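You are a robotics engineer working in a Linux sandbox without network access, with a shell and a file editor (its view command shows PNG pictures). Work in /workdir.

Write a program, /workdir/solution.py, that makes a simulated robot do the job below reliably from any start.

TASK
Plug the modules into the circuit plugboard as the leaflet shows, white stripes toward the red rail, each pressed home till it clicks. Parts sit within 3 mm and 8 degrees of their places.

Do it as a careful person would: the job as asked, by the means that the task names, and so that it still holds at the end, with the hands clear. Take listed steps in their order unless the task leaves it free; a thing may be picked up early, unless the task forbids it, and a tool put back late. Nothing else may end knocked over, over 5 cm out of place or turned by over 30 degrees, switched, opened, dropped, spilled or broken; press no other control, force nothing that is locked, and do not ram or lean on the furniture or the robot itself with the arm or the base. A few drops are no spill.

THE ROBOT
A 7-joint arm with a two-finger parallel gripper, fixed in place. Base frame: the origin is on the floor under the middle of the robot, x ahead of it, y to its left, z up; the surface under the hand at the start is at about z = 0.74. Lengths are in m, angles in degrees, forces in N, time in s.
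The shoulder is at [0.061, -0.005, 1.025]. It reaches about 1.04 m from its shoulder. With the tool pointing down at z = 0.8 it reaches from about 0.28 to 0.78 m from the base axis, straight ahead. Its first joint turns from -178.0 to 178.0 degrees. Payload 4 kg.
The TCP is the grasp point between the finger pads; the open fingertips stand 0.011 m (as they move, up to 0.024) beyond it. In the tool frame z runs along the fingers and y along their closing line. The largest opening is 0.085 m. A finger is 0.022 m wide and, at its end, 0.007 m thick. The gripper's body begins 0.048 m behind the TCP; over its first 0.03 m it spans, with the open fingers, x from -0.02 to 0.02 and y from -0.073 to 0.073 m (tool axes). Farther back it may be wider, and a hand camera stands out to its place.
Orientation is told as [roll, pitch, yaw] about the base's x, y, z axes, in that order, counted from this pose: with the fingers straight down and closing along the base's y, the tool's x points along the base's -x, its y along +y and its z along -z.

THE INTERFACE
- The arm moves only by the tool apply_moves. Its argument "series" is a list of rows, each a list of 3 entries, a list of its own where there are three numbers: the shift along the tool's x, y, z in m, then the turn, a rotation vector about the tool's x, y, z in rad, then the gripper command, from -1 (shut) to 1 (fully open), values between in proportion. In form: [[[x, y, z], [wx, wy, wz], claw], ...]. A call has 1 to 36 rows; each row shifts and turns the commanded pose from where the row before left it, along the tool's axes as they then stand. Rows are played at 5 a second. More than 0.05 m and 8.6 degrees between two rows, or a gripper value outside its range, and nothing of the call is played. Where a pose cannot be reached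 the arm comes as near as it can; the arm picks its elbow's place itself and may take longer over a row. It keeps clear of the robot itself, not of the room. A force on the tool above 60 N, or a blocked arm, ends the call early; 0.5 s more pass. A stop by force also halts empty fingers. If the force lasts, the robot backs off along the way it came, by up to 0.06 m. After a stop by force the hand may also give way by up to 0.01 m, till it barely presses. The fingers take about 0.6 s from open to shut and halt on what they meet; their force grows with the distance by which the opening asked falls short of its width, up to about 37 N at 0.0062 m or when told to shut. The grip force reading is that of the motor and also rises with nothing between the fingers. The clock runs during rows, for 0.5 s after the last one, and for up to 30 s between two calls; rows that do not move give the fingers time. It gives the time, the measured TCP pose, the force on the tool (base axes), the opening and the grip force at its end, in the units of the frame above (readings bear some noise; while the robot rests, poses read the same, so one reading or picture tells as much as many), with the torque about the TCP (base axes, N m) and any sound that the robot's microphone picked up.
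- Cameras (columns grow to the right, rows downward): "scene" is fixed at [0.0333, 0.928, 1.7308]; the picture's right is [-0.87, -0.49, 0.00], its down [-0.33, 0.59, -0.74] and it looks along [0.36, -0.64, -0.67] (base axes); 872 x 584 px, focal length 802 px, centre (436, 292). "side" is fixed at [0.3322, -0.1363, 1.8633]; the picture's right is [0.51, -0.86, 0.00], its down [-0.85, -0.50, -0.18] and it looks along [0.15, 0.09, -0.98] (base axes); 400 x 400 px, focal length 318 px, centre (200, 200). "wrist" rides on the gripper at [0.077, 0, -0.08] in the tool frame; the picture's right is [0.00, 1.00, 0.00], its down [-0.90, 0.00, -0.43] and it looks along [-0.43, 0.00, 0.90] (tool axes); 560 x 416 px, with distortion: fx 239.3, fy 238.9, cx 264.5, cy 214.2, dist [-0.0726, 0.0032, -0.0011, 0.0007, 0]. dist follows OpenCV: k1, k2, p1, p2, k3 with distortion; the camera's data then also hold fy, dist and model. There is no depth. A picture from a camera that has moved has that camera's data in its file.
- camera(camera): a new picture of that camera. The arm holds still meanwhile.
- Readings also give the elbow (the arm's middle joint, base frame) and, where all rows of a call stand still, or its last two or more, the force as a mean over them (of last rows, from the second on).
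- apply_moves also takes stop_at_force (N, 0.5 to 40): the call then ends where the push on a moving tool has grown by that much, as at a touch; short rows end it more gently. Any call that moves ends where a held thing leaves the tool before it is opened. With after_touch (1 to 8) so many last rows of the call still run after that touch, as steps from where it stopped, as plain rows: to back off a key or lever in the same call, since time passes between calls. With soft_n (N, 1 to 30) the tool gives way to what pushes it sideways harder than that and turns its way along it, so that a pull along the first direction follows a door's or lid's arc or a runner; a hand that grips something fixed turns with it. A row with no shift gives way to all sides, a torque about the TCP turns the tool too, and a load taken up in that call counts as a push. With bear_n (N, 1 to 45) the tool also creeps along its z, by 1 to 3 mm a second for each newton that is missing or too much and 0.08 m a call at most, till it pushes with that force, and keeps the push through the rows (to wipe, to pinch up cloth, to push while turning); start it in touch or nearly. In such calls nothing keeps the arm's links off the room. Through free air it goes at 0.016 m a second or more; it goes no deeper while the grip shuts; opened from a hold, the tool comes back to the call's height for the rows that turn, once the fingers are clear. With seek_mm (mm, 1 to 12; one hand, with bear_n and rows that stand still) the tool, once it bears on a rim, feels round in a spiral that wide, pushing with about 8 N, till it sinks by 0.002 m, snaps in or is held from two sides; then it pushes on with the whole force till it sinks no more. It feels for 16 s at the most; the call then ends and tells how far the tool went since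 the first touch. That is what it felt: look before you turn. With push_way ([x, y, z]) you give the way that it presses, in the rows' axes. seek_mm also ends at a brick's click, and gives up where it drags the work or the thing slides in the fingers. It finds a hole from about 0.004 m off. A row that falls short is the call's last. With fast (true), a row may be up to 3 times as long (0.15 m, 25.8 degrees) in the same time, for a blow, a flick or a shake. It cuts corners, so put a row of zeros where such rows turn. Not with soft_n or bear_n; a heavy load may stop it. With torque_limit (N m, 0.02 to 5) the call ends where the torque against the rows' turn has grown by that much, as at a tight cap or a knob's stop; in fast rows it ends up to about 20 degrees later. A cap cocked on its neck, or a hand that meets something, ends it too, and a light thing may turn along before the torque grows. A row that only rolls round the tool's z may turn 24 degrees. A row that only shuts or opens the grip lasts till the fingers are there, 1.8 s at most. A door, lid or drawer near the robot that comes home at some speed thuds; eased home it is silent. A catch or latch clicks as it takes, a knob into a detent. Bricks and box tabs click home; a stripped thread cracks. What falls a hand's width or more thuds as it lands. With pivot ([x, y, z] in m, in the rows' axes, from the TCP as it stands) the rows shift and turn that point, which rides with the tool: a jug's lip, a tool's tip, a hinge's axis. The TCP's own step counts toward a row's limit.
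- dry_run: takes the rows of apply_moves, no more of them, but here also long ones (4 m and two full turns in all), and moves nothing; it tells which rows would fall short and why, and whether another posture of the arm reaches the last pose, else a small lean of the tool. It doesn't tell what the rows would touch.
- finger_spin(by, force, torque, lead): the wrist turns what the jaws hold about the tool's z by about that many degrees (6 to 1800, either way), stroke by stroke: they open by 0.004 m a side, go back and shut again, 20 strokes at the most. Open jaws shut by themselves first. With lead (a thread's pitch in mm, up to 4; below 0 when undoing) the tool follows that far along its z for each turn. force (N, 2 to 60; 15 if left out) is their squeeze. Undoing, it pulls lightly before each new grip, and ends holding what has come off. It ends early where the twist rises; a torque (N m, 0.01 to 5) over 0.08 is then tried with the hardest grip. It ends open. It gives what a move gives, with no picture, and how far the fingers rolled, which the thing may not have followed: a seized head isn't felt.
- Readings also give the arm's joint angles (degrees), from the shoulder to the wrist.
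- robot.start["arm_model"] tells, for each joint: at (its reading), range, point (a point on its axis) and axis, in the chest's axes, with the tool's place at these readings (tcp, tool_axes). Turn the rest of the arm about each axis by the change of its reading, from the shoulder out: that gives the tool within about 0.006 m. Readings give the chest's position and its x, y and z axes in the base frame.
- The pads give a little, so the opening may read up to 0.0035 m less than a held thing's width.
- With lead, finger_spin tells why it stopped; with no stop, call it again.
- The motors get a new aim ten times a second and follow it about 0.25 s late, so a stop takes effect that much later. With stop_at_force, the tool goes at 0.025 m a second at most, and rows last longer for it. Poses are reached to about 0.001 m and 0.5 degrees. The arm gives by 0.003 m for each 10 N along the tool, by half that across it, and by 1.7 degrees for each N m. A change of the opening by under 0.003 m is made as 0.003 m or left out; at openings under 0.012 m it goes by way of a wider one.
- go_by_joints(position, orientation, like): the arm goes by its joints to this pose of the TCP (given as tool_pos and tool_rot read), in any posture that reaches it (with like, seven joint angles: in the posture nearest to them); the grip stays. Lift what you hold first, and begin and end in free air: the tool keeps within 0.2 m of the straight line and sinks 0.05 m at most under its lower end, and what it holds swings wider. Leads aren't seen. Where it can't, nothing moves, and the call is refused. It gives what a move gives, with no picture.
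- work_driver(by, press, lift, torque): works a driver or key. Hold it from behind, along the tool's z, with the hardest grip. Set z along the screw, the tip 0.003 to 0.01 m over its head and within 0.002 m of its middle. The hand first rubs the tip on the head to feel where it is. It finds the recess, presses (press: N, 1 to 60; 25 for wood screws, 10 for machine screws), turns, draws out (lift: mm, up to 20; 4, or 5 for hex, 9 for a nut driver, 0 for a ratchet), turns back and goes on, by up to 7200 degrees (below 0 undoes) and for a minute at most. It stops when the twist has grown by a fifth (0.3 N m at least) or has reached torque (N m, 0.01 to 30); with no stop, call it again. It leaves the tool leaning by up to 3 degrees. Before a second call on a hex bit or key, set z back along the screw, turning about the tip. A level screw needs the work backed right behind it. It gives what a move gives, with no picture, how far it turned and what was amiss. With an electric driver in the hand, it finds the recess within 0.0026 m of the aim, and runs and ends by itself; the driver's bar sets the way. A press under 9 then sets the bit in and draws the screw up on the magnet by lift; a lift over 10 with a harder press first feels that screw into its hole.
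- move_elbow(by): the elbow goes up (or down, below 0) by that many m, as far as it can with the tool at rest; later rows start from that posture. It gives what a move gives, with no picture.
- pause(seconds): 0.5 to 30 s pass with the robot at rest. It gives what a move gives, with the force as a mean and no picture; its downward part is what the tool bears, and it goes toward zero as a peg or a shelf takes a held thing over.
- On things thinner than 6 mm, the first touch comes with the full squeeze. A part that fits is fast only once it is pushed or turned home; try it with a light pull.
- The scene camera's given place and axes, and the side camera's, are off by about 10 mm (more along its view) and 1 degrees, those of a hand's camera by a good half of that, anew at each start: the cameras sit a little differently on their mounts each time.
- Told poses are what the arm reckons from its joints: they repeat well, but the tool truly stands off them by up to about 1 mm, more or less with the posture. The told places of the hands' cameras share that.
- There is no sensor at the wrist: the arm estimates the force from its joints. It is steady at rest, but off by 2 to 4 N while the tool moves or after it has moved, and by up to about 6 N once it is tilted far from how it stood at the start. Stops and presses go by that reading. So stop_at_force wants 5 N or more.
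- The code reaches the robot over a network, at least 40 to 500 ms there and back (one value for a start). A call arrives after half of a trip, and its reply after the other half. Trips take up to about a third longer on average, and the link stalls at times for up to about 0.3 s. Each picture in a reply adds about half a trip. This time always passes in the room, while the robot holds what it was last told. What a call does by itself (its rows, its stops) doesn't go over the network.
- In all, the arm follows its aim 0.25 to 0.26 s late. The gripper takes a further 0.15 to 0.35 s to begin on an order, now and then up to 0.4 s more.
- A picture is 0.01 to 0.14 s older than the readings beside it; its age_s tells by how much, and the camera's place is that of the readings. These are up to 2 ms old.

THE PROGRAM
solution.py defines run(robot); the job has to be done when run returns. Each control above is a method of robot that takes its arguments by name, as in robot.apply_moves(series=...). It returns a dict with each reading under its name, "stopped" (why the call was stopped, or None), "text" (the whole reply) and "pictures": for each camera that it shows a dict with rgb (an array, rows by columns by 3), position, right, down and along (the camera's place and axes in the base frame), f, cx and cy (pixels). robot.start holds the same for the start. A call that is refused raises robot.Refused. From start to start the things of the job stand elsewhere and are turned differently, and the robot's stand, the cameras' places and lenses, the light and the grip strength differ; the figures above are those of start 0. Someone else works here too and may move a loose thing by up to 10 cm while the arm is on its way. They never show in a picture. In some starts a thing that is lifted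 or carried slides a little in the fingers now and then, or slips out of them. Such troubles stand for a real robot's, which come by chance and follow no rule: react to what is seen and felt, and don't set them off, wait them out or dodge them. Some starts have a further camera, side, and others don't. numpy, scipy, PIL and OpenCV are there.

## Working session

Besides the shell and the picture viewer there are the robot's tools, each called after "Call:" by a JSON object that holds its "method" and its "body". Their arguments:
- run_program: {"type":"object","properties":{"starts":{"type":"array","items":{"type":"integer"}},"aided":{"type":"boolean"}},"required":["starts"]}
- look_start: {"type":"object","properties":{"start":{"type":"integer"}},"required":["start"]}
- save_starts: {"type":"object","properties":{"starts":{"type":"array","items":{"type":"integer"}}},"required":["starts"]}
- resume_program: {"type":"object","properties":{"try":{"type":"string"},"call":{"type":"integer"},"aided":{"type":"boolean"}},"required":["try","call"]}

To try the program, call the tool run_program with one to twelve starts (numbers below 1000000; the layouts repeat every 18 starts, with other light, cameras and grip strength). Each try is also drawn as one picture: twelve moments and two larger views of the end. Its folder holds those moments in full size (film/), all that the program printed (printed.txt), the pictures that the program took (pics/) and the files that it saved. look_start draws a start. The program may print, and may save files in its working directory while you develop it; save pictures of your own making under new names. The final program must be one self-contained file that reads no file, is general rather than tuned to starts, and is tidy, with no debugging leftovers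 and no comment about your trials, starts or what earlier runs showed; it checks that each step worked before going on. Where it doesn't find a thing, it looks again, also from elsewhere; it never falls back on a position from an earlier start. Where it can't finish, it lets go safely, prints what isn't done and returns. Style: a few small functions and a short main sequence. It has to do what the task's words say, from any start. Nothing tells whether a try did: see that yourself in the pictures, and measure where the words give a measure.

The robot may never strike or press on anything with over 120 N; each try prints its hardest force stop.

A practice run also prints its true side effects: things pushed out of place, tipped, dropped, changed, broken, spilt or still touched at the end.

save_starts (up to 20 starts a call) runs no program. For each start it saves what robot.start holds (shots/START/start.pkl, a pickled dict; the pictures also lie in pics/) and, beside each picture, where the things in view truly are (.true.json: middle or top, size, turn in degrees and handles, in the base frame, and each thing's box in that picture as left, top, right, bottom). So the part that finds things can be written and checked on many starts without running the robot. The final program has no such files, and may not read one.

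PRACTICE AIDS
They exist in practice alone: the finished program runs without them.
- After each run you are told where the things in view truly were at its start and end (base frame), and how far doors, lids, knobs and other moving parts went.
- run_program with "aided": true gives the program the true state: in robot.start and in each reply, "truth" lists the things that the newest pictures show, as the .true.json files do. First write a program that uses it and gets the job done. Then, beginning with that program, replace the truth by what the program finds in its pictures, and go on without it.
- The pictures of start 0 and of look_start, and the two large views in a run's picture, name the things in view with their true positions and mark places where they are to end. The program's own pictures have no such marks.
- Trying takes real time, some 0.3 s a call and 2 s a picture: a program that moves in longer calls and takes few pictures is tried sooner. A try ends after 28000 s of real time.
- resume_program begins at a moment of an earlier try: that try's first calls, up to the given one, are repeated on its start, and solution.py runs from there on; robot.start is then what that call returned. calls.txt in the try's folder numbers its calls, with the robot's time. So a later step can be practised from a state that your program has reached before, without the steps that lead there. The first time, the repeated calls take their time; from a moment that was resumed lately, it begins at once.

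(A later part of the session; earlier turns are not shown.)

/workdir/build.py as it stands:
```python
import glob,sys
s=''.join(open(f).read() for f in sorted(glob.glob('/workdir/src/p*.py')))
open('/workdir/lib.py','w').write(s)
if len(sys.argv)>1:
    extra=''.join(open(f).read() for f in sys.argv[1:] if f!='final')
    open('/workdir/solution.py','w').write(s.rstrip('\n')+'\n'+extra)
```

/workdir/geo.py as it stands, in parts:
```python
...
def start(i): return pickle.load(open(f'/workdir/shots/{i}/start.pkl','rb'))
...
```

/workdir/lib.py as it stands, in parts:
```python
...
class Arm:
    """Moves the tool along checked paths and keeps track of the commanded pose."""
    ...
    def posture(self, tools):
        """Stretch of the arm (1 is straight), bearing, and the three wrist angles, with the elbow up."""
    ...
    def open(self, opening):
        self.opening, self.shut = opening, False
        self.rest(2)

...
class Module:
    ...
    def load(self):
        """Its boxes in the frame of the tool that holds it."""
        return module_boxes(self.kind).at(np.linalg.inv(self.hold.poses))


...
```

```bash
cd /workdir && python3 summ.py runs/015_start26 | cut -c1-400; grep -n "dry" runs/015_start26/log.txt | cut -c1-260 | head -40
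```

```text
## runs/015_start26
  survey calls 0-45 pics 1-15 cpu 39.3 board [0.6481 0.0225 0.7702] -87.3 boxes 21 holes 6 modules 14/14
1.link c45 t50: m95 T22 >slot h snap m84(E1.6)
2.fuse c71 t120: m88 T22 >slot h snap m71
3.red c97 t156: m96 T22 >slot h snap m102
4.blue c123 t195: m98 T22 >slot h snap m97
5.link c149 t234: m74 T46f13.7(ev22) >table90 m86 T38L42 >slotL50 h(-1,3,8°) snap m88
6.yellow c193 t311: m85 T22 >slot h snap m87
7.beige c219 t354: m77 T22 >table90 m66 T22L40 >trayL50 h h m72(n3) T22
    SETBACK in take call 275 pic 65: there is no clear way []
  survey calls 276-306 pics 66-75 cpu 21.0 board [0.6483 0.0229 0.7702] -87.4 boxes 21 holes 10 modules 8/8
7.beige c306 t469: m80 T38L26 >table122 m87 T38L30 >slotL60
    SETBACK in put call 352 pic 81: there is no clear way []
  survey calls 358-415 pics 82-91 cpu 17.3 board [0.6484 0.0229 0.7702] -87.4 boxes 21 holes 10 modules 8/8
7.beige c415 t591: m89 T38L30 >slotL60
    SETBACK in put call 434 pic 94: there is no clear way []
  survey calls 440-479 pics 95-104 cpu 17.5 board [0.6482 0.023  0.7702] -87.3 boxes 21 holes 10 modules 8/8
7.beige c479 t669: m84 T38L39
    SETBACK in take call 488 pic 107: the beige resistor has moved [-24]
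  survey calls 489-519 pics 108-117 cpu 111.0 board [0.6483 0.0229 0.7702] -87.4 boxes 21 holes 10 modules 8/8
7.beige c519 t726: m85 T22 >slot h snap m57
8.diode c553 t803: m107 T22 >slot h snap m100
9.green c579 t844: m108 T38L21 >table122L28 m91 T38L30 >slotL60
    SETBACK in put call 626 pic 135: there is no clear way []
  survey calls 632-689 pics 136-145 cpu 18.5 board [0.6478 0.0229 0.7702] -87.3 boxes 21 holes 12 modules 6/6
9.green c689 t942: m102 T38L39 >slotL50
    SETBACK in put call 709 pic 148: there is no clear way []
  survey calls 715-754 pics 149-158 cpu 19.5 board [0.6478 0.0228 0.7702] -87.3 boxes 21 holes 12 modules 6/6
9.green c754 t1021: m104 T38 >table90 m105 T38 >table90 m101 T38 >table90 m102 T38 >table90 m102 T38 >table90 m101 T38 >table90 m102 T38 >table90 m101 T38 >table90 m103 T38 >table90
    SETBACK in plug_in call 988 pic 185: the green lamp doesn't get home []
  survey calls 989-1019 pics 186-195 cpu 17.4 board [0.6479 0.0228 0.7702] -87.4 boxes 21 holes 12 modules 6/6
9.green c1019 t1342: m102 T38 >table90 m103 T38 >table90 m102 T38 >table90
  Traceback (most recent call last):
    File "solution.py", line 1559, in run
    File "solution.py", line 1476, in run
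    File "solution.py", line 1528, in g
    File "solution.py", line 1433, in plug_in
    File "solution.py", line 1528, in g
    File "solution.py", line 1246, in measure
    File "solution.py", line 1135, in look_from
    File "solution.py", line 328, in travel
    File "solution.py", line 267, in can_follow
    File "solution.py", line 1495, in _logged_call
      if _S['t'] - _S.setdefault('t0', self.state['time_s']) > 1450: raise RuntimeError('ABORT: too long')
  RuntimeError: ABORT: too long
  end 1092 calls 204 pics 1451.1 s, cpu 364
134:    267 dry row 11, 12, 13, 14, 15, 16, 17, 18, 19, 20, 21, 22, 23, 24, 25 (row 11: joint 7 at its end (1 is at 
135:    268 dry row 13, 14, 15, 16, 17, 18, 19, 20, 21, 22, 23, 24, 25, 26, 27 (row 13: joint 7 at its end (1 is at 
136:    269 dry row 14, 15, 16, 17, 18, 19, 20, 21, 22, 23, 24, 25, 26, 27, 28, 29 (row 14: joint 7 at its end (1 is
137:    270 dry row 16, 17, 18, 19, 20, 21, 22, 23, 24, 25, 26, 27, 28, 29, 32, 33 (row 16: joint 7 at its end (1 is
138:    271 dry row 10, 11, 12, 13, 14, 15, 16, 17, 18, 19, 20 (row 10: joint 7 at its end (1 is at the shoulder); s
139:    272 dry row 11, 12, 13, 14, 15, 16, 17, 18, 19, 20 (row 11: joint 6, 7 at its end (1 is at the shoulder); sh
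140:    273 dry row 13, 14, 15, 16, 17, 18, 19, 20, 21, 22, 23 (row 13: joint 6, 7 at its end (1 is at the shoulder)
141:    274 dry row 12, 13, 14, 15, 16, 17, 18, 19, 20, 21, 22 (row 12: joint 6, 7 at its end (1 is at the shoulder)
142:    275 dry row 14, 15, 16, 17, 18, 19, 20, 21, 22, 23, 24, 25 (row 14: joint 6, 7 at its end (1 is at the shoul
159:    328 dry row 4, 5, 6, 7, 8, 9 (row 4: joint 6, 7 at its end (1 is at the shoulder); short by 0.011 m and 6.0 
160:    329 dry row 6, 7, 8, 9, 10, 11 (row 6: joint 6, 7 at its end (1 is at the shoulder); short by 0.011 m and 6.
161:    330 dry row 7, 8, 9, 10, 11, 12, 13 (row 7: joint 6, 7 at its end (1 is at the shoulder); short by 0.004 m a
162:    331 dry row 7, 8, 9, 10, 11, 12 (row 7: joint 6, 7 at its end (1 is at the shoulder); short by 0.011 m and 6
163:    332 dry row 9, 10, 11, 12, 13, 14 (row 9: joint 6, 7 at its end (1 is at the shoulder); short by 0.011 m and
164:    333 dry row 7, 8, 9, 10, 11, 12, 13 (row 7: joint 6, 7 at its end (1 is at the shoulder); short by 0.005 m a
165:    334 dry row 9, 10, 11, 12, 13, 14, 15 (row 9: joint 6, 7 at its end (1 is at the shoulder); short by 0.005 m
166:    335 dry row 9, 10, 11, 12, 13, 14, 15 (row 9: joint 6, 7 at its end (1 is at the shoulder); short by 0.012 m
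167:    336 dry row 11, 12, 13, 14, 15, 16, 17 (row 11: joint 6, 7 at its end (1 is at the shoulder); short by 0.012
175:    346 dry row 7, 8, 9, 10, 11, 12, 13, 14, 15, 16, 17, 20, 21 (row 7: joint 6, 7 at its end (1 is at the shoul
176:    347 dry row 7, 8, 9, 10, 11, 12, 16, 17, 18 (row 7: joint 6, 7 at its end (1 is at the shoulder); short by 0
177:    348 dry row 10, 11, 12, 13, 14, 15, 19, 20, 21, 23, 24 (row 10: joint 6, 7 at its end (1 is at the shoulder)
178:    349 dry row 8, 9, 10, 11, 12, 13, 15, 16, 17, 18, 19 (row 8: joint 6, 7 at its end (1 is at the shoulder); s
179:    350 dry row 10, 11, 12, 13, 14, 15, 17, 18, 19, 20, 21, 24 (row 10: joint 6, 7 at its end (1 is at the shoul
180:    351 dry row 9, 10, 11, 12, 13, 14, 16, 17, 18, 19, 20, 21, 22 (row 9: joint 6, 7 at its end (1 is at the sho
181:    352 dry row 11, 12, 13, 14, 15, 16, 18, 19, 20, 21, 22, 23, 26 (row 11: joint 6, 7 at its end (1 is at the s
188:    359 dry row 11 (row 11: joint 6, 7 at its end (1 is at the shoulder); short by 0.016 m and 2.0 degrees; anot
189:    360 dry row 14 (row 14: joint 6, 7 at its end (1 is at the shoulder); short by 0.016 m and 3.0 degrees; anot
190:    361 dry row 15 (row 15: joint 6, 7 at its end (1 is at the shoulder); short by 0.016 m and 3.0 degrees; anot
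191:    362 dry row 15 (row 15: joint 6, 7 at its end (1 is at the shoulder); short by 0.014 m and 2.0 degrees; anot
192:    363 dry row 18, 21 (row 18: joint 6, 7 at its end (1 is at the shoulder); short by 0.014 m and 2.0 degrees; 
193:    364 dry row 17 (row 17: joint 6, 7 at its end (1 is at the shoulder); short by 0.024 m and 0.0 degrees; anot
194:    365 dry row 19 (row 19: joint 6, 7 at its end (1 is at the shoulder); short by 0.038 m and 0.0 degrees; anot
195:    366 dry row 20 (row 20: joint 6, 7 at its end (1 is at the shoulder); short by 0.029 m and 0.0 degrees; anot
196:    367 dry row 21, 22 (row 21: joint 6, 7 at its end (1 is at the shoulder); short by 0.005 m and 0.0 degrees; 
197:    368 dry row 11 (row 11: joint 6, 7 at its end (1 is at the shoulder); short by 0.008 m and 1.0 degrees; anot
198:    369 dry row 14 (row 14: joint 6, 7 at its end (1 is at the shoulder); short by 0.008 m and 1.0 degrees; anot
199:    370 dry row 15 (row 15: joint 6, 7 at its end (1 is at the shoulder); short by 0.008 m and 1.0 degrees; anot
200:    371 dry row 15 (row 15: joint 6, 7 at its end (1 is at the shoulder); short by 0.007 m and 1.0 degrees; anot
201:    372 dry row 18, 21 (row 18: joint 6, 7 at its end (1 is at the shoulder); short by 0.007 m and 1.0 degrees; 
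202:    373 dry row 17 (row 17: joint 6, 7 at its end (1 is at the shoulder); short by 0.013 m and 0.0 degrees; anot
```

```bash
cd /workdir && ls runs/015_start26; sed -n 120,186p runs/015_start26/log.txt | cut -c1-220; sed -n 255,280p runs/015_start26/calls.txt | cut -c1-200
```

```text
calls.txt
events.pkl
film
film.png
log.txt
pics
printed.txt
solution.py
take call 243 w0.022 flaw 1.0 L40 at [0.41   0.0045 0.7685]
    247 t406 8 {'stop_at_force': 8} [0.4098 0.0047 0.769 ] F [-3.8, -1.0, 0.2] gap 0.0356 0.1   
    248 t407 2 {} [0.4091 0.0039 0.7689] F [-3.0, -1.6, -0.4] gap 0.022 37.3   
    249 t409 5 {} [0.4094 0.0039 0.8034] F [-2.8, -0.3, 0.1] gap 0.022 37.8   
take calls 243-249 pics 60-60 cpu 0.1 ev [44]
put call 249 goal [0.6031 0.4042 0.771 ] tilt 0 L50 tool [0.5932 0.4041 0.7897] cost 11.0
    251 t414 21 {} [0.5934 0.4037 0.8242] F [-2.9, -1.5, -1.6] gap 0.022 37.7   
measure_in_hand calls 251-252 pics 61-61 cpu 0.1 slid [-0.  -0.  -0.4] 0.2 board moved [0. 0. 0.] [0.6029 0.4038 0.8057] yaw 91 tilt 0 ERR [-0.1  0.8  1.7] 1 -1
    253 t416 4 {'stop_at_force': 12} [0.5934 0.404  0.8077] F [0.1, 0.3, -0.2] gap 0.022 37.5   
    254 t419 10 {'stop_at_force': 6} [0.5935 0.404  0.7907] F [-2.8, 0.5, 1.0] gap 0.022 37.8   
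measure_in_hand calls 254-255 pics 62-62 cpu 0.1 slid [0.1 0.  0.4] 0.1 board moved [0. 0. 0.] [0.6035 0.4042 0.7721] yaw 91 tilt 0 ERR [0.5 0.2 1.1] 1 -1
    256 t421 2 {} [0.5935 0.4039 0.7895] F [-2.0, -0.3, -1.6] gap 0.0356 0.0   
measure calls 257-266 pics 63-65 cpu 2.0 beige resistor [0.6037 0.4037 0.7707] yaw 91 tilt 0 ERR [ 0.7 -0.3 -0.3] -0 0 ev [80, 46, 77, 72] off slot [-44.6 381.9  -9.6]
take call 266 w0.022 flaw 0.4 L0 at [0.6037 0.4037 0.7903]
    267 dry row 11, 12, 13, 14, 15, 16, 17, 18, 19, 20, 21, 22, 23, 24, 25 (row 11: joint 7 at its end (1 is at 
    268 dry row 13, 14, 15, 16, 17, 18, 19, 20, 21, 22, 23, 24, 25, 26, 27 (row 13: joint 7 at its end (1 is at 
    269 dry row 14, 15, 16, 17, 18, 19, 20, 21, 22, 23, 24, 25, 26, 27, 28, 29 (row 14: joint 7 at its end (1 is
    270 dry row 16, 17, 18, 19, 20, 21, 22, 23, 24, 25, 26, 27, 28, 29, 32, 33 (row 16: joint 7 at its end (1 is
    271 dry row 10, 11, 12, 13, 14, 15, 16, 17, 18, 19, 20 (row 10: joint 7 at its end (1 is at the shoulder); s
    272 dry row 11, 12, 13, 14, 15, 16, 17, 18, 19, 20 (row 11: joint 6, 7 at its end (1 is at the shoulder); sh
    273 dry row 13, 14, 15, 16, 17, 18, 19, 20, 21, 22, 23 (row 13: joint 6, 7 at its end (1 is at the shoulder)
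    274 dry row 12, 13, 14, 15, 16, 17, 18, 19, 20, 21, 22 (row 12: joint 6, 7 at its end (1 is at the shoulder)
    275 dry row 14, 15, 16, 17, 18, 19, 20, 21, 22, 23, 24, 25 (row 14: joint 6, 7 at its end (1 is at the shoul
  SETBACK in take call 275 pic 65: there is no clear way []
free_hand call 275 FREE HAND
    276 t439 2 {} [0.5573 0.4992 0.8707] F [-0.5, -0.3, -0.8] gap 0.0356 0.1   
survey calls 276-306 pics 66-75 cpu 21.0 board [0.6483 0.0229 0.7702] -87.4 mount [ 0.     -0.0005  0.001 ] boxes 21 holes 10 modules 8/8
plug_in call 306 ======== step 7 beige resistor t=469
measure calls 306-312 pics 76-77 cpu 1.0 beige resistor [0.6009 0.4779 0.7596] yaw -87 tilt 102 ERR [ 0.7 -0.7  0.7] 2 -2 ev [80, 81] off slot [-47.5 455.  -20.6]
take call 312 w0.038 flaw 0.6 L26 at [0.595  0.4816 0.7768]
    316 t507 7 {'stop_at_force': 8} [0.596  0.4814 0.7757] F [-1.5, 1.8, -1.2] gap 0.0461 0.0   
    317 t509 2 {} [0.5958 0.4818 0.7762] F [-1.4, 1.8, -1.5] gap 0.0382 37.8   
    318 t511 5 {} [0.5956 0.4813 0.8114] F [-0.5, 0.1, -3.7] gap 0.0382 37.7   
take calls 312-318 pics 78-78 cpu 0.1 ev [81]
put call 318 goal [0.41   0.0229 0.7546] tilt 122 L2 tool [0.4118 0.026  0.7728] cost 12.6
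    320 t516 20 {} [0.4118 0.026  0.8079] F [-1.8, 2.5, -0.3] gap 0.0382 38.2   
    321 t518 6 {'stop_at_force': 12} [0.4124 0.0265 0.78  ] F [-2.5, 0.9, -0.9] gap 0.0382 37.5   
    322 t520 5 {'stop_at_force': 6} [0.4124 0.0256 0.7725] F [-0.7, 0.3, -0.1] gap 0.0382 38.1 stopped in row 5: the force on the tool changed by as much as was asked; the commanded pose now lies on the ro  
    323 t522 2 {} [0.4125 0.0255 0.7725] F [-0.3, 0.2, -0.7] gap 0.0515 0.2   
    328 dry row 4, 5, 6, 7, 8, 9 (row 4: joint 6, 7 at its end (1 is at the shoulder); short by 0.011 m and 6.0 
    329 dry row 6, 7, 8, 9, 10, 11 (row 6: joint 6, 7 at its end (1 is at the shoulder); short by 0.011 m and 6.
    330 dry row 7, 8, 9, 10, 11, 12, 13 (row 7: joint 6, 7 at its end (1 is at the shoulder); short by 0.004 m a
    331 dry row 7, 8, 9, 10, 11, 12 (row 7: joint 6, 7 at its end (1 is at the shoulder); short by 0.011 m and 6
    332 dry row 9, 10, 11, 12, 13, 14 (row 9: joint 6, 7 at its end (1 is at the shoulder); short by 0.011 m and
    333 dry row 7, 8, 9, 10, 11, 12, 13 (row 7: joint 6, 7 at its end (1 is at the shoulder); short by 0.005 m a
    334 dry row 9, 10, 11, 12, 13, 14, 15 (row 9: joint 6, 7 at its end (1 is at the shoulder); short by 0.005 m
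    335 dry row 9, 10, 11, 12, 13, 14, 15 (row 9: joint 6, 7 at its end (1 is at the shoulder); short by 0.012 m
    336 dry row 11, 12, 13, 14, 15, 16, 17 (row 11: joint 6, 7 at its end (1 is at the shoulder); short by 0.012
measure calls 324-339 pics 79-80 cpu 0.9 beige resistor [0.4051 0.0127 0.7503] yaw -174 tilt 90 ERR [ 0.6  0.4 -0.7] -54 -0 ev [87, 96] off slot [-243.2  -10.1  -29.9]
take call 339 w0.038 flaw 1.3 L30 at [0.4121 0.0246 0.7681]
    343 t536 7 {'stop_at_force': 8} [0.412  0.0252 0.768 ] F [-1.4, 3.2, -1.8] gap 0.0515 0.1   
    344 t538 2 {} [0.4119 0.0251 0.7679] F [-1.4, 3.2, -1.8] gap 0.0382 37.6   
    345 t540 5 {} [0.4124 0.025  0.8034] F [-0.8, 4.1, -0.4] gap 0.0382 37.1   
take calls 339-345 pics 81-81 cpu 0.1 ev [70]
put call 345 goal [0.6483 0.0229 0.7802] tilt 0 L60 tool [0.6491 0.0051 0.794 ] cost 6.5
    346 dry row 7, 8, 9, 10, 11, 12, 13, 14, 15, 16, 17, 20, 21 (row 7: joint 6, 7 at its end (1 is at the shoul
    347 dry row 7, 8, 9, 10, 11, 12, 16, 17, 18 (row 7: joint 6, 7 at its end (1 is at the shoulder); short by 0
    348 dry row 10, 11, 12, 13, 14, 15, 19, 20, 21, 23, 24 (row 10: joint 6, 7 at its end (1 is at the shoulder)
    349 dry row 8, 9, 10, 11, 12, 13, 15, 16, 17, 18, 19 (row 8: joint 6, 7 at its end (1 is at the shoulder); s
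    350 dry row 10, 11, 12, 13, 14, 15, 17, 18, 19, 20, 21, 24 (row 10: joint 6, 7 at its end (1 is at the shoul
    351 dry row 9, 10, 11, 12, 13, 14, 16, 17, 18, 19, 20, 21, 22 (row 9: joint 6, 7 at its end (1 is at the sho
    352 dry row 11, 12, 13, 14, 15, 16, 18, 19, 20, 21, 22, 23, 26 (row 11: joint 6, 7 at its end (1 is at the s
  SETBACK in put call 352 pic 81: there is no clear way []
free_hand call 352 FREE HAND
    353 t543 2 {} [0.4121 0.025  0.8385] F [-3.1, 3.1, -0.9] gap 0.0382 37.3   
    355 t548 19 {} [0.4175 0.0112 0.8038] F [-2.5, 0.5, 0.1] gap 0.0382 37.5   
    356 t551 13 {'stop_at_force': 6} [0.4174 0.0108 0.7681] F [-1.5, 1.1, 3.1] gap 0.0382 37.0 stopped in row 9: the force on the tool changed by as much as was asked; the commanded pose now lies on the ro  
255 419.4 s camera
256 421.2 s apply_moves
257 422.8 s apply_moves
258 423.1 s dry_run
259 425.7 s apply_moves
260 426.0 s camera
261 426.5 s dry_run
262 429.6 s apply_moves
263 429.8 s camera
264 430.9 s dry_run
265 433.5 s apply_moves
266 433.8 s camera
267 435.6 s dry_run
268 435.9 s dry_run
269 436.1 s dry_run
270 436.4 s dry_run
271 436.7 s dry_run
272 437.0 s dry_run
273 437.2 s dry_run
274 437.6 s dry_run
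275 437.9 s dry_run
276 439.2 s apply_moves
277 439.5 s dry_run
278 445.0 s apply_moves
279 445.2 s camera
280 445.6 s dry_run
```

```bash
cd /workdir && python3 -c "
import pickle,numpy as np
s=pickle.load(open('shots/0/start.pkl','rb'))
for k,v in s['arm_model'].items(): print(k,v)
print(s.keys())
"; for s in 19 20 21 22 25 27 35 32; do python3 summ.py runs/015_start$s | cut -c1-300; done
```

```text
at [6.26, 13.67, 28.61, 91.06, -6.69, 76.98, -156.84]
range [[-175.0, 175.0], [-126.0, 126.0], [-175.0, 175.0], [2.0, 145.0], [-175.0, 175.0], [-117.0, 117.0], [-175.0, 175.0]]
point [[0.06, 0.0, -0.1284], [0.0606, -0.0053, 0.0], [0.1107, -0.0063, 0.2044], [0.1625, 0.005, 0.4081], [0.3515, -0.069, 0.3604], [0.4464, -0.1095, 0.3366], [0.4465, -0.1092, 0.1691]]
axis [[0.0, 0.0, 1.0], [-0.109, 0.994, 0.0], [-0.2349, -0.0258, -0.9717], [0.3669, 0.9234, -0.1132], [-0.8956, 0.3835, 0.2254], [0.3937, 0.9193, 0.0003], [-0.0001, -0.0003, 1.0]]
slides [False, False, False, False, False, False, False]
tcp [0.4465, -0.1092, 0.0271]
tool_axes [[-1.0, 0.0004, -0.0001], [0.0004, 1.0, 0.0003], [0.0001, 0.0003, -1.0]]
dict_keys(['stopped', 'text', 'time_s', 'tool_pos', 'tool_rot', 'ft_force', 'ft_torque', 'finger_gap', 'grip_force', 'joint angles', 'elbow', 'chest position', 'chest axes', 'pictures', 'arm_model'])
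## runs/015_start19
  survey calls 0-45 pics 1-15 cpu 39.9 board [ 0.6149 -0.04    0.7704] -91.2 boxes 21 holes 6 modules 14/14
1.link c45 t45: m103 T22 >slot h snap m84
2.fuse c71 t108: m91(n3) T40f5.5L33 >table122L51 m88 T38L30 >slotL60 h NOSNAP h m73(z5.1) PRESS+snap m44(n3)
3.red c134 t206: m106 T22 >slot h snap m106
4.blue c160 t239: m98 T22 >slot h snap m90
5.link c186 t280: m99 T22 >slot h(-3,2,1°) snap m80
6.yellow c212 t314: m101 T22 >slot h NOSNAP h m90(z3.8) PRESS+snap m91
7.beige c251 t382: m91 T38 >table90 m93 T38L30 >slotL60 h NOSNAP h h snap m98
8.diode c303 t487: m113 T22 >slot h snap m102
9.green c329 t522: m96 T38 >table90 m92 T38L30 >slotL60 h snap m111
10.beige c373 t603: m93 T38 >table90
    SETBACK in put call 387 pic 91: the arm was stopped on its way []
  survey calls 390-420 pics 92-101 cpu 16.8 board [ 0.6131 -0.0417  0.7704] -91.0 boxes 21 holes 12 modules 5/5
10.beige c420 t651: m98 T38L30
    SETBACK in take call 429 pic 104: the beige resistor has moved [-26]
  survey calls 430-460 pics 105-114 cpu 17.8 board [ 0.613  -0.0417  0.7704] -91.0 boxes 21 holes 12 modules 5/5
10.beige c460 t705: m97 T38 >table90
    SETBACK in put call 474 pic 117: the arm was stopped on its way []
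  survey calls 477-507 pics 118-127 cpu 17.1 board [ 0.6132 -0.0418  0.7704] -91.1 boxes 21 holes 12 modules 5/5
10.beige c507 t769: m93 T38L19 >table122L18 m91 T38L30 >slotL60 h snap m100
11.link c551 t853: m78 T38L28 >table122 m96 T38L30 >slotL60 h h h m100 T22 >slot h snap m81
12.orange c618 t964: m101 T22 >slot h snap m83
13.blue c644 t1001: m102 T22 >slot h(-2,4,4°) snap m93
14.diode c670 t1038: m109 T22 >slot h snap m104
  end 699 calls 169 pics 1078.4 s, cpu 159
## runs/015_start20
  survey calls 0-45 pics 1-15 cpu 108.5 board [0.6829 0.0236 0.7703] -94.7 boxes 21 holes 8 modules 13/14
1.link c45 t42: m84 T22 >slot h(-2,5,0°) snap m86
2.fuse c71 t107: m92 T22 >slot h h h m80 T22 >slot h snap m61
3.red c120 t172: m94 T38f7.6 >table90 m100 T38L41 >slotL50 h(0,7,12°) snap m97
4.blue c164 t236: m97 T22 >slot h(-0,6,3°) snap m95
5.link c190 t270: m59 T38L27 >table122 m88 T38L30 >slotL60 h snap m99
6.yellow c234 t339: m92 T22 >slot h snap m104
7.beige c260 t379: m77 T22 >slot h snap m79
8.diode c286 t418: m104 T22 >slot h snap m107
9.green c312 t452: m107 T38 >slot h snap m107
  survey calls 339-369 pics 82-91 cpu 116.1 board [0.6822 0.0242 0.7703] -94.9 boxes 21 holes 13 modules 5/5
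10.beige c369 t517:
    SETBACK in measure call 378 pic 94: the beige resistor isn't where it was [7, 4, 2, 2]
  survey calls 379-409 pics 95-104 cpu 123.2 board [0.6819 0.0241 0.7703] -95.0 boxes 21 holes 14 modules 5/5
10.beige c409 t576: m69 T38L40 >slotL50 h snap m97
11.link c436 t656: m53(n3) T22(ev31) >table90 m73(n3) T22L40 >trayL50 h h m85 T22 >slot h snap m83
12.orange c506 t767: m96 T38f8.5L18 >table90 m95 T38L50 >slotL40 h snap m99
13.blue c550 t834: m85 T38 >table90 m85 T38L30 >slotL60 h(0,10,3°) NOSNAP h(6,-3,6°) m88(z5.2) PRESS+snap m84
14.diode c608 t929: m61 T38 >table90 m99 T38L50 >slotL40 h snap m110
  end 655 calls 156 pics 1007.0 s, cpu 420
## runs/015_start21
  survey calls 0-45 pics 1-15 cpu 40.8 board [0.6787 0.0117 0.77  ] -94.5 boxes 21 holes 5 modules 14/14
1.link c45 t40: m100 T22 >slot h snap m107
2.fuse c71 t105: m82 T22 >slot h snap m64
3.red c97 t134: m106 T22 >slot h snap m98
4.blue c123 t164: m99 T22 >slot h snap m104
5.link c149 t201: m99 T22 >slot h snap m89
6.yellow c175 t231: m100 T22 >slot h snap m101
7.beige c201 t263: m86 T38L30 >slotL60 h NOSNAP h m80(z5.3) PRESS+snap m80
8.diode c240 t331: m106 T22 >slot h snap m105
9.green c266 t362: m99 T38f7.6 >table90 m100 T38L30 >slotL60 h snap m114
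10.beige c310 t428: m98 T38L21 >table122L18 m71 T38L30 >slotL60 h snap m94
11.link c355 t500: m56(n3) T38L28
    SETBACK in take call 367 pic 88: the link has moved [-1]
  survey calls 368-398 pics 89-98 cpu 12.4 board [0.6776 0.0105 0.77  ] -94.4 boxes 21 holes 12 modules 4/4
11.link c398 t533: m54(n4) T38L27 >table122L18 m97 T38L40 >slotL50 h NOSNAP h m96(z1.8) PRESS+snap m93
12.orange c462 t651: m91 T22 >slot h snap m97
13.blue c488 t690: m74 T22 >slot h snap m102
14.diode c514 t720: m101 T38 >table90 m110 T38L40 >slotL50 h snap m97
  end 561 calls 133 pics 797.3 s, cpu 108
## runs/015_start22
  survey calls 0-45 pics 1-15 cpu 41.7 board [0.6837 0.0249 0.7703] -87.7 boxes 21 holes 6 modules 14/14
1.link c45 t41: m100 T22 >slot h snap m82
2.fuse c71 t107: m81 T22 >slot h snap m33
3.red c97 t143: m102 T22 >slot h snap m91
4.blue c123 t180: m80 T22 >slot h snap m96
5.link c149 t217: m99 T22 >slot h snap m74
6.yellow c175 t250: m91 T22 >slot h snap m90
7.beige c201 t297: m94 T22 >slot h snap m85
8.diode c227 t343: m104 T22 >slot h snap m96
9.green c253 t377: m101 T38f7.6 >table90 m100 T38L50 >slotL40 h NOSNAP h h NOSNAP h m106(z4.5) PRESS+snap m93
10.beige c318 t491: m79 T38L34 >slotL60 h snap m96
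11.link c344 t526: m63(E2.3) T38L26 >table122 m77 T38L41 >slotL50 h snap m82
12.orange c388 t592: m97 T22L20 >trayL20 h(-0,-1,8°) h m99 T22 >slot h snap m90
13.blue c434 t660: m97 T22 >slot h snap m92
14.diode c460 t703: m105 T38 >table90 m108 T38L30 >trayL60 h h m94 T22 >slot h(-3,2,1°) snap m97
  end 527 calls 123 pics 807.9 s, cpu 99
## runs/015_start25
  survey calls 0-45 pics 1-15 cpu 41.4 board [0.6014 0.0679 0.7701] -91.2 boxes 21 holes 6 modules 14/14
1.link c45 t45: m100 T22 >slot h snap m88
2.fuse c71 t111: m93 T22 >slot h snap m57
3.red c97 t152: m100 T38L28 >table122L28 m87 T38L40 >slotL50 h(-0,2,9°) snap m94
4.blue c141 t226: m99 T22 >slot h snap m97
5.link c167 t275: m70 T38f7.6 >table90 m92 T38L29 >slotL60 h NOSNAP h m90(z5.5) PRESS+snap m52
6.yellow c224 t370: m102 T22 >slot h snap m83
7.beige c250 t406: m88 T22 >slot h snap m83
8.diode c276 t440: m90 T38 >slot h snap m111
9.green c303 t484: m90 T38L36 >table122L38 m91 T38L50 >slotL40 h snap m92
10.beige c347 t561: m84(n3) T38L17 >table90 m83 T38L30 >slotL60 h snap m92
11.link c394 t645: m97 T38 >table90 m90 T38L30 >slotL60 h NOSNAP h(1,-0,5°) m94(z5.8) PRESS+snap m71
12.orange c451 t738: m102 T22 >slot h snap m86
13.blue c477 t776: m97 T22 >slot h snap m96
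14.diode c503 t820: m100 T22 >slot h(-2,3,0°) snap m96
  end 532 calls 121 pics 860.0 s, cpu 96
## runs/015_start27
  survey calls 0-45 pics 1-15 cpu 37.2 board [ 0.6119 -0.035   0.7702] -93.3 boxes 21 holes 8 modules 14/14
1.link c45 t41: m106 T22 >slot h snap m84
2.fuse c71 t102: m87 T22 >slot h snap m42(z1.2)
3.red c97 t144: m102 T22 >slot h snap m104
4.blue c123 t178: m96 T22 >slot h snap m101
5.link c149 t224: m98 T38 >table122 m60 T38L39 >slotL50 h NOSNAP h(-1,1,6°) m93(z4.9) PRESS+snap m67
6.yellow c207 t319: m108 T22 >slot h NOSNAP h h snap m81
7.beige c241 t378: m96 T38L30 >slotL60 h snap m88
8.diode c267 t411: m114 T22 >slot h snap m108
9.green c293 t449: m100 T22 >slot h snap m87
10.beige c319 t492: m66 T40f5.7L21 >table122L16 m98 T38L30 >slotL60 h NOSNAP h m83(z4.7) PRESS+snap m78
11.link c376 t597:
    SETBACK in measure call 385 pic 92: the link isn't where it was [69, 75, 52, 17]
  survey calls 386-416 pics 93-102 cpu 48.8 board [ 0.609  -0.0363  0.7702] -93.1 boxes 21 holes 13 modules 4/4
11.link c416 t629: m69(n3) T38L18 >table122L38 m105 T38L30 >slotL60 h NOSNAP h(-0,-0,5°) m97(z5.5) PRESS+snap m64
12.orange c477 t761: m102 T38L33 >slotL30 h snap m100
13.blue c503 t798: m95 T38L30 >slotL60 h snap m107
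14.diode c529 t836: m107 T38 >table90 m103 T38L40 >slotL50 h NOSNAP h h snap m100
  end 584 calls 138 pics 933.0 s, cpu 140
## runs/015_start35
  survey calls 0-45 pics 1-15 cpu 44.3 board [0.6914 0.0669 0.7697] -90.0 boxes 21 holes 9 modules 14/14
1.link c45 t59: m103 T22 >slot h snap m86
2.fuse c71 t132: m93 T42f6.3L17 >table90 m97 T38L30 >slotL60 h snap m61
3.red c115 t212: m101 T38L35 >slotL60 h snap m112
4.blue c141 t263: m98 T22 >slot h snap m100
5.link c167 t311: m104 T22
    SETBACK in take call 179 pic 45: the link didn't come up [74]
  survey calls 182-212 pics 46-55 cpu 20.6 board [0.6914 0.067  0.7697] -90.0 boxes 21 holes 11 modules 10/10
5.link c212 t365: m104 T38 >slot h snap m82
6.yellow c238 t432: m103 T22 >slot h snap m106
7.beige c264 t482: m93 T38L21 >table122 m88 T38L31 >slotL60 h(2,4,4°) NOSNAP h m93(z5.5) PRESS+snap m67
8.diode c321 t590: m105 T38 >table90 m102 T38L40 >slotL50 h(-0,2,8°) snap m105
9.green c365 t678: m96 T38L29 >trayL60 h h m99 T22 >slot h snap m102
10.beige c412 t774: m95 T38 >table90 m90 T38L30 >slotL60 h snap m103
11.link c456 t853: m74 T40f6.2 >table90 m95 T38L50 >slotL40
    SETBACK in put call 488 pic 114: the arm was stopped on its way []
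  survey calls 491-521 pics 115-124 cpu 14.9 board [0.6917 0.0666 0.7697] -90.2 boxes 21 holes 13 modules 4/4
11.link c521 t953: m95 T22L50 >trayL40 h(-0,4,10°)
    SETBACK in put call 538 pic 128: the arm was stopped on its way []
  survey calls 541-571 pics 129-138 cpu 15.9 board [0.6914 0.0669 0.7697] -90.0 boxes 21 holes 12 modules 4/4
11.link c571 t1042: m82 T22L50 >trayL40 h h m90 T22 >slot h snap m82
12.orange c617 t1148: m108 T38 >slot h snap m106
13.blue c643 t1200: m101 T22 >slot h snap m99
14.diode c669 t1244: m117 T38L30 >trayL60 h(1,2,4°) h m106 T22 >slot h snap m95
  end 719 calls 172 pics 1342.2 s, cpu 170
## runs/015_start32
  survey calls 0-45 pics 1-15 cpu 46.4 board [0.549  0.0043 0.7706] -9.7 boxes 21 holes 6 modules 14/14
1.link c45 t45: m97 T22 >slot h NOSNAP h
    SETBACK in measure call 75 pic 23: the link isn't where it was [30, -5, 15, 5]
  survey calls 76-106 pics 24-33 cpu 63.4 board [0.5493 0.0042 0.7706] -9.7 boxes 21 holes 7 modules 13/14
1.link c106 t153: m90 T38 >slot h(-3,1,4°) NOSNAP h(-1,-4,20°) m40(E21.4) T38L40
    SETBACK in take call 136 pic 41: the link has moved [-7]
  survey calls 137-167 pics 42-51 cpu 69.3 board [0.5492 0.0042 0.7706] -9.6 boxes 21 holes 8 modules 14/14
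1.link c167 t264:
    SETBACK in measure call 176 pic 54: the link isn't where it was [10, -24, 23, 5]
  survey calls 177-207 pics 55-64 cpu 72.9 board [0.5493 0.0042 0.7706] -9.7 boxes 21 holes 8 modules 14/14
1.link c207 t329:
    SETBACK in measure call 216 pic 67: the link isn't where it was [5, 5, 6, 3]
  survey calls 217-247 pics 68-77 cpu 69.9 board [0.5493 0.0039 0.7706] -9.6 boxes 21 holes 8 modules 12/14
1.link c247 t395: m81 T22 >slot h(-1,1,5°) NOSNAP h
    SETBACK in measure call 277 pic 85: the link isn't where it was [11, -22, 14, 10]
  survey calls 278-308 pics 86-95 cpu 67.8 board [0.5522 0.0037 0.7706] -9.7 boxes 21 holes 8 modules 11/14
  survey calls 309-339 pics 96-105 cpu 65.2 board [0.5521 0.0038 0.7706] -9.7 boxes 21 holes 8 modules 12/14
1.link c339 t552:
    SETBACK in measure call 348 pic 108: the link isn't where it was [21, -8, 7, -4]
  survey calls 349-379 pics 109-118 cpu 78.4 board [0.5522 0.0037 0.7706] -9.7 boxes 21 holes 8 modules 14/14
1.link c379 t618:
    SETBACK in measure call 388 pic 121: the link isn't where it was [20, -15, 14, -12]
  end 391 calls 121 pics 661.8 s, cpu 550
```

```bash
cd /workdir && python3 build.py && cp solution.py solution_dev_bak.py && cat lib.py > solution.py && cat >> solution.py <<'EOF'

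def run(robot):
    np.set_printoptions(suppress=True, precision=3, linewidth=200)
    print(robot.start['text'][:900])
    if 'arm_model' not in robot.start: print('no model')
    arm = Arm(robot)
    print(arm.tool, [round(float(x),1) for x in arm.posture(arm.tool)])
    r = robot.move_elbow(by=0.3)
    print(r['text'][:900])
EOF
```

```text
(no output)
```

Call:
{"method": "resume_program", "body": {"try": "015_start26", "call": 265}}

```text
start 26: the program ran to its end; ended at 436 s after 1 calls; force stops 0; side effects: none; picture: runs/016_start26/film.png
truly, at the start (base frame, m): circuit plugboard middle [0.647, 0.023, 0.755], turned -87.0 degrees; fuse module middle [0.604, 0.274, 0.766], turned -89.0 degrees; link module middle [0.614, -0.412, 0.757], turned 91.0 degrees; link module middle [0.598, -0.185, 0.76], turned -90.0 degrees; blue resistor module middle [0.533, 0.338, 0.766], turned -89.0 degrees; red lamp module middle [0.674, 0.275, 0.769], turned -89.0 degrees; diode module middle [0.532, 0.403, 0.766], turned -89.0 degrees; beige resistor module middle [0.481, -0.462, 0.759], turned 168.0 degrees; yellow lamp module middle [0.534, 0.273, 0.769], turned -89.0 degrees; link module middle [0.595, -0.235, 0.765], turned -90.0 degrees; beige resistor module middle [0.596, 0.475, 0.76], turned 91.0 degrees; green lamp module middle [0.782, -0.227, 0.756], turned 0.0 degrees; diode module middle [0.525, -0.365, 0.766], turned -90.0 degrees; blue resistor module middle [0.413, -0.371, 0.751], turned -177.0 degrees; orange lamp module middle [0.603, 0.339, 0.769], turned -89.0 degrees; right module tray middle [0.615, -0.3, 0.75], turned -90.0 degrees
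truly, at the end (base frame, m): circuit plugboard middle [0.647, 0.023, 0.755], turned -87.0 degrees; fuse module middle [0.7, 0.142, 0.775], turned -87.0 degrees; link module middle [0.614, -0.412, 0.757], turned 91.0 degrees; link module middle [0.703, 0.084, 0.774], turned -87.0 degrees; blue resistor module middle [0.645, 0.081, 0.775], turned -87.0 degrees; red lamp module middle [0.587, 0.078, 0.778], turned -87.0 degrees; diode module middle [0.533, 0.403, 0.766], turned -89.0 degrees; beige resistor module middle [0.603, 0.404, 0.766], turned -89.0 degrees; yellow lamp module middle [0.59, 0.02, 0.778], turned -87.0 degrees; link module middle [0.642, 0.139, 0.774], turned -87.0 degrees; beige resistor module middle [0.596, 0.476, 0.76], turned 91.0 degrees; green lamp module middle [0.782, -0.227, 0.756], turned 0.0 degrees; diode module middle [0.525, -0.365, 0.766], turned -90.0 degrees; blue resistor module middle [0.413, -0.371, 0.751], turned -177.0 degrees; orange lamp module middle [0.603, 0.339, 0.769], turned -89.0 degrees; left module tray middle [0.623, 0.34, 0.75], turned -89.0 degrees
time_s: 433.5
tool_pos: [0.5576, 0.4994, 0.8351]
tool_rot: [-0.1, 19.9, -179.9]
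ft_force: [0.0, 0.5, -4.9]
ft_torque: [-0.09, -0.23, -0.03]
finger_gap: 0.0356
grip_force: 0.1
joint angles: [38.0, 61.0, -35.0, 57.9, -126.8, -63.8, 102.5]
elbow: [0.352, 0.22, 1.232]
joints allow a turn about the tool's z of: [300.0, -80.0]
chest position: [-0.0, -0.0, 1.0249]
chest axes: [[1.0, 0.0, 0.0], [0.0, 1.0, 0.0], [0.0, 0.0, 1.0]]
[[ 0.94   0.002  0.34   0.558]
 [ 0.002 -1.     0.002  0.499]
 [ 0.34  -0.002 -0.94   0.835]
 [ 0.     0.     0.     1.   ]] [0.9, 51.8, 19.2, 53.8, -61.6]
time_s: 435.6
tool_pos: [0.5576, 0.4995, 0.8353]
tool_rot: [-0.1, 20.0, -179.9]
ft_force: [-1.1, 1.4, -2.9]
ft_torque: [-0.22, -0.35, -0.23]
finger_gap: 0.0356
grip_force: 0.2
joint angles: [49.7, 56.4, -5.0, 58.7, -155.5, -54.7, 115.7]
elbow: [0.2911, 0.2631, 1.2581]
out of reach, approached as far as the arm can: row 1
chest position: [-0.0, -0.0, 1.0249]
chest axes: [[1.0, 0.0, 0.0], [0.0, 1.0, 0.0], [0.0, 0.0, 1.0]]
```

```bash
cd /workdir && for s in 19 25 27 35; do echo "## $s"; grep -n -B3 -A2 -E "above 60|60 N|force on the tool (was|went|rose|exceed)" runs/015_start$s/log.txt | cut -c1-260; done; grep -h -o -E "stopped[^;]*" runs/015_start*/log.txt | sed 's/row [0-9]*/row N/' | cut -c1-100 | sort | uniq -c
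```

```text
## 19
44-measure calls 113-119 pics 31-32 cpu 0.9 fuse [0.6755 0.0745 0.7855] yaw 89 tilt 0 ERR [-0.5  0.5  0.5] -0 0 ev [73, 73] off slot [ 0.  -0.3  5.1]
45-press_home call 119 PRESS
46-    122 t192 7 {'stop_at_force': 6} [0.6758 0.0741 0.8192] F [-2.3, -2.0, -1.5] gap 0.0128 0.2 stopped in row 7: the force on the tool changed by as much as was asked; the commanded pose now lies on the ro  
47:    123 t194 20 {'bear_n': 45, 'soft_n': 3} [0.6753 0.0746 0.8141] F [-0.6, 0.6, 0.5] gap 0.0128 0.1 stopped in row 6: the force on the tool passed its limit at 60 N (the readings are from after the stop); the c snap 
48-    124 t199 20 {'bear_n': 2, 'soft_n': 3} [0.6759 0.0744 0.8142] F [-0.5, 0.4, 2.0] gap 0.0128 0.3   
49-    125 t200 2 {} [0.6755 0.0746 0.8469] F [-0.7, 1.9, -1.8] gap 0.0128 0.2   
## 25
237-measure calls 433-439 pics 100-101 cpu 1.0 link [0.6585 0.0084 0.7859] yaw -91 tilt 0 ERR [ 0.5  0.4 -0.6] -0 -1 ev [101, 94] off slot [ 0.7 -0.2  5.8]
238-press_home call 439 PRESS
239-    442 t727 7 {'stop_at_force': 6} [0.6587 0.0091 0.8206] F [-0.4, 0.0, 2.1] gap 0.0128 0.1 stopped in row 7: the force on the tool changed by as much as was asked; the commanded pose now lies on the ro  
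240:    443 t728 20 {'bear_n': 45, 'soft_n': 3} [0.6586 0.0086 0.8142] F [-1.8, 3.0, 1.7] gap 0.0128 0.2 stopped in row 5: the force on the tool passed its limit at 60 N (the readings are from after the stop); the c snap 
241-    444 t733 20 {'bear_n': 2, 'soft_n': 3} [0.6585 0.009  0.8142] F [-1.7, 3.1, 3.0] gap 0.0128 0.0   
242-    445 t734 2 {} [0.6584 0.0084 0.8484] F [-1.9, 1.6, 0.3] gap 0.0128 0.1   
## 27
92-measure calls 189-195 pics 48-49 cpu 0.9 link [0.6712 0.0189 0.7851] yaw -93 tilt 0 ERR [ 1.2 -0.1  0.6] 0 0 ev [93, 103] off slot [0.6 0.1 4.9]
93-press_home call 195 PRESS
94-    198 t307 7 {'stop_at_force': 6} [0.6713 0.0183 0.82  ] F [-1.5, -0.6, 3.4] gap 0.0129 0.1 stopped in row 7: the force on the tool changed by as much as was asked; the commanded pose now lies on the ro  
95:    199 t309 20 {'bear_n': 45, 'soft_n': 3} [0.6722 0.0183 0.815 ] F [-2.4, -1.1, 2.6] gap 0.0129 0.0 stopped in row 6: the force on the tool passed its limit at 60 N (the readings are from after the stop); the c snap 
96-    200 t313 20 {'bear_n': 2, 'soft_n': 3} [0.6722 0.0183 0.8149] F [-1.0, -1.0, 2.4] gap 0.0129 0.0   
97-    201 t314 2 {} [0.6715 0.0191 0.8493] F [0.6, -1.6, 0.4] gap 0.0129 0.1   
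--
234-measure calls 459-465 pics 112-113 cpu 1.0 link [ 0.664  -0.0971  0.7857] yaw -93 tilt 0 ERR [ 1.  -0.1  0.2] -0 0 ev [97, 104] off slot [0.4 0.2 5.5]
235-press_home call 465 PRESS
236-    468 t749 7 {'stop_at_force': 6} [ 0.6636 -0.0969  0.8206] F [-0.4, 0.1, 4.5] gap 0.0129 0.1 stopped in row 7: the force on the tool changed by as much as was asked; the commanded pose now lies on the ro  
237:    469 t751 20 {'bear_n': 45, 'soft_n': 3} [ 0.6641 -0.0967  0.8146] F [0.3, -2.5, 2.5] gap 0.0129 0.1 stopped in row 5: the force on the tool passed its limit at 60 N (the readings are from after the stop); the c snap 
238-    470 t755 20 {'bear_n': 2, 'soft_n': 3} [ 0.6639 -0.0972  0.8169] F [-1.7, 0.0, 2.6] gap 0.0129 0.0   
239-    471 t756 2 {} [ 0.6638 -0.0961  0.8512] F [-1.2, -0.8, 2.3] gap 0.0129 0.0   
## 35
143-measure calls 303-309 pics 76-77 cpu 0.9 beige resistor [0.6919 0.067  0.7851] yaw 90 tilt 0 ERR [0.9 0.  0.1] 0 0 ev [93, 93] off slot [ 0.5 -0.   5.5]
144-press_home call 309 PRESS
145-    312 t576 7 {'stop_at_force': 6} [0.6926 0.0667 0.8196] F [-1.6, -1.6, 1.9] gap 0.0129 0.4 stopped in row 7: the force on the tool changed by as much as was asked; the commanded pose now lies on the ro  
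146:    313 t578 20 {'bear_n': 45, 'soft_n': 3} [0.693  0.0665 0.8142] F [-1.5, -1.1, 5.5] gap 0.0129 0.1 stopped in row 6: the force on the tool passed its limit at 60 N (the readings are from after the stop); the c snap 
147-    314 t583 20 {'bear_n': 2, 'soft_n': 3} [0.6929 0.0663 0.8153] F [0.2, -0.5, 2.3] gap 0.0129 0.2   
148-    315 t584 2 {} [0.6928 0.0672 0.8508] F [0.6, -1.2, 0.5] gap 0.0129 0.1   
    103 stopped in row N: it sank and bears again, or is held from two sides
    155 stopped in row N: the force on the tool changed by as much as was asked
      5 stopped in row N: the force on the tool passed its limit at 60 N (the readings are from after the st
      5 stopped in row N: the held thing left the tool
      4 stopped on its way []
```

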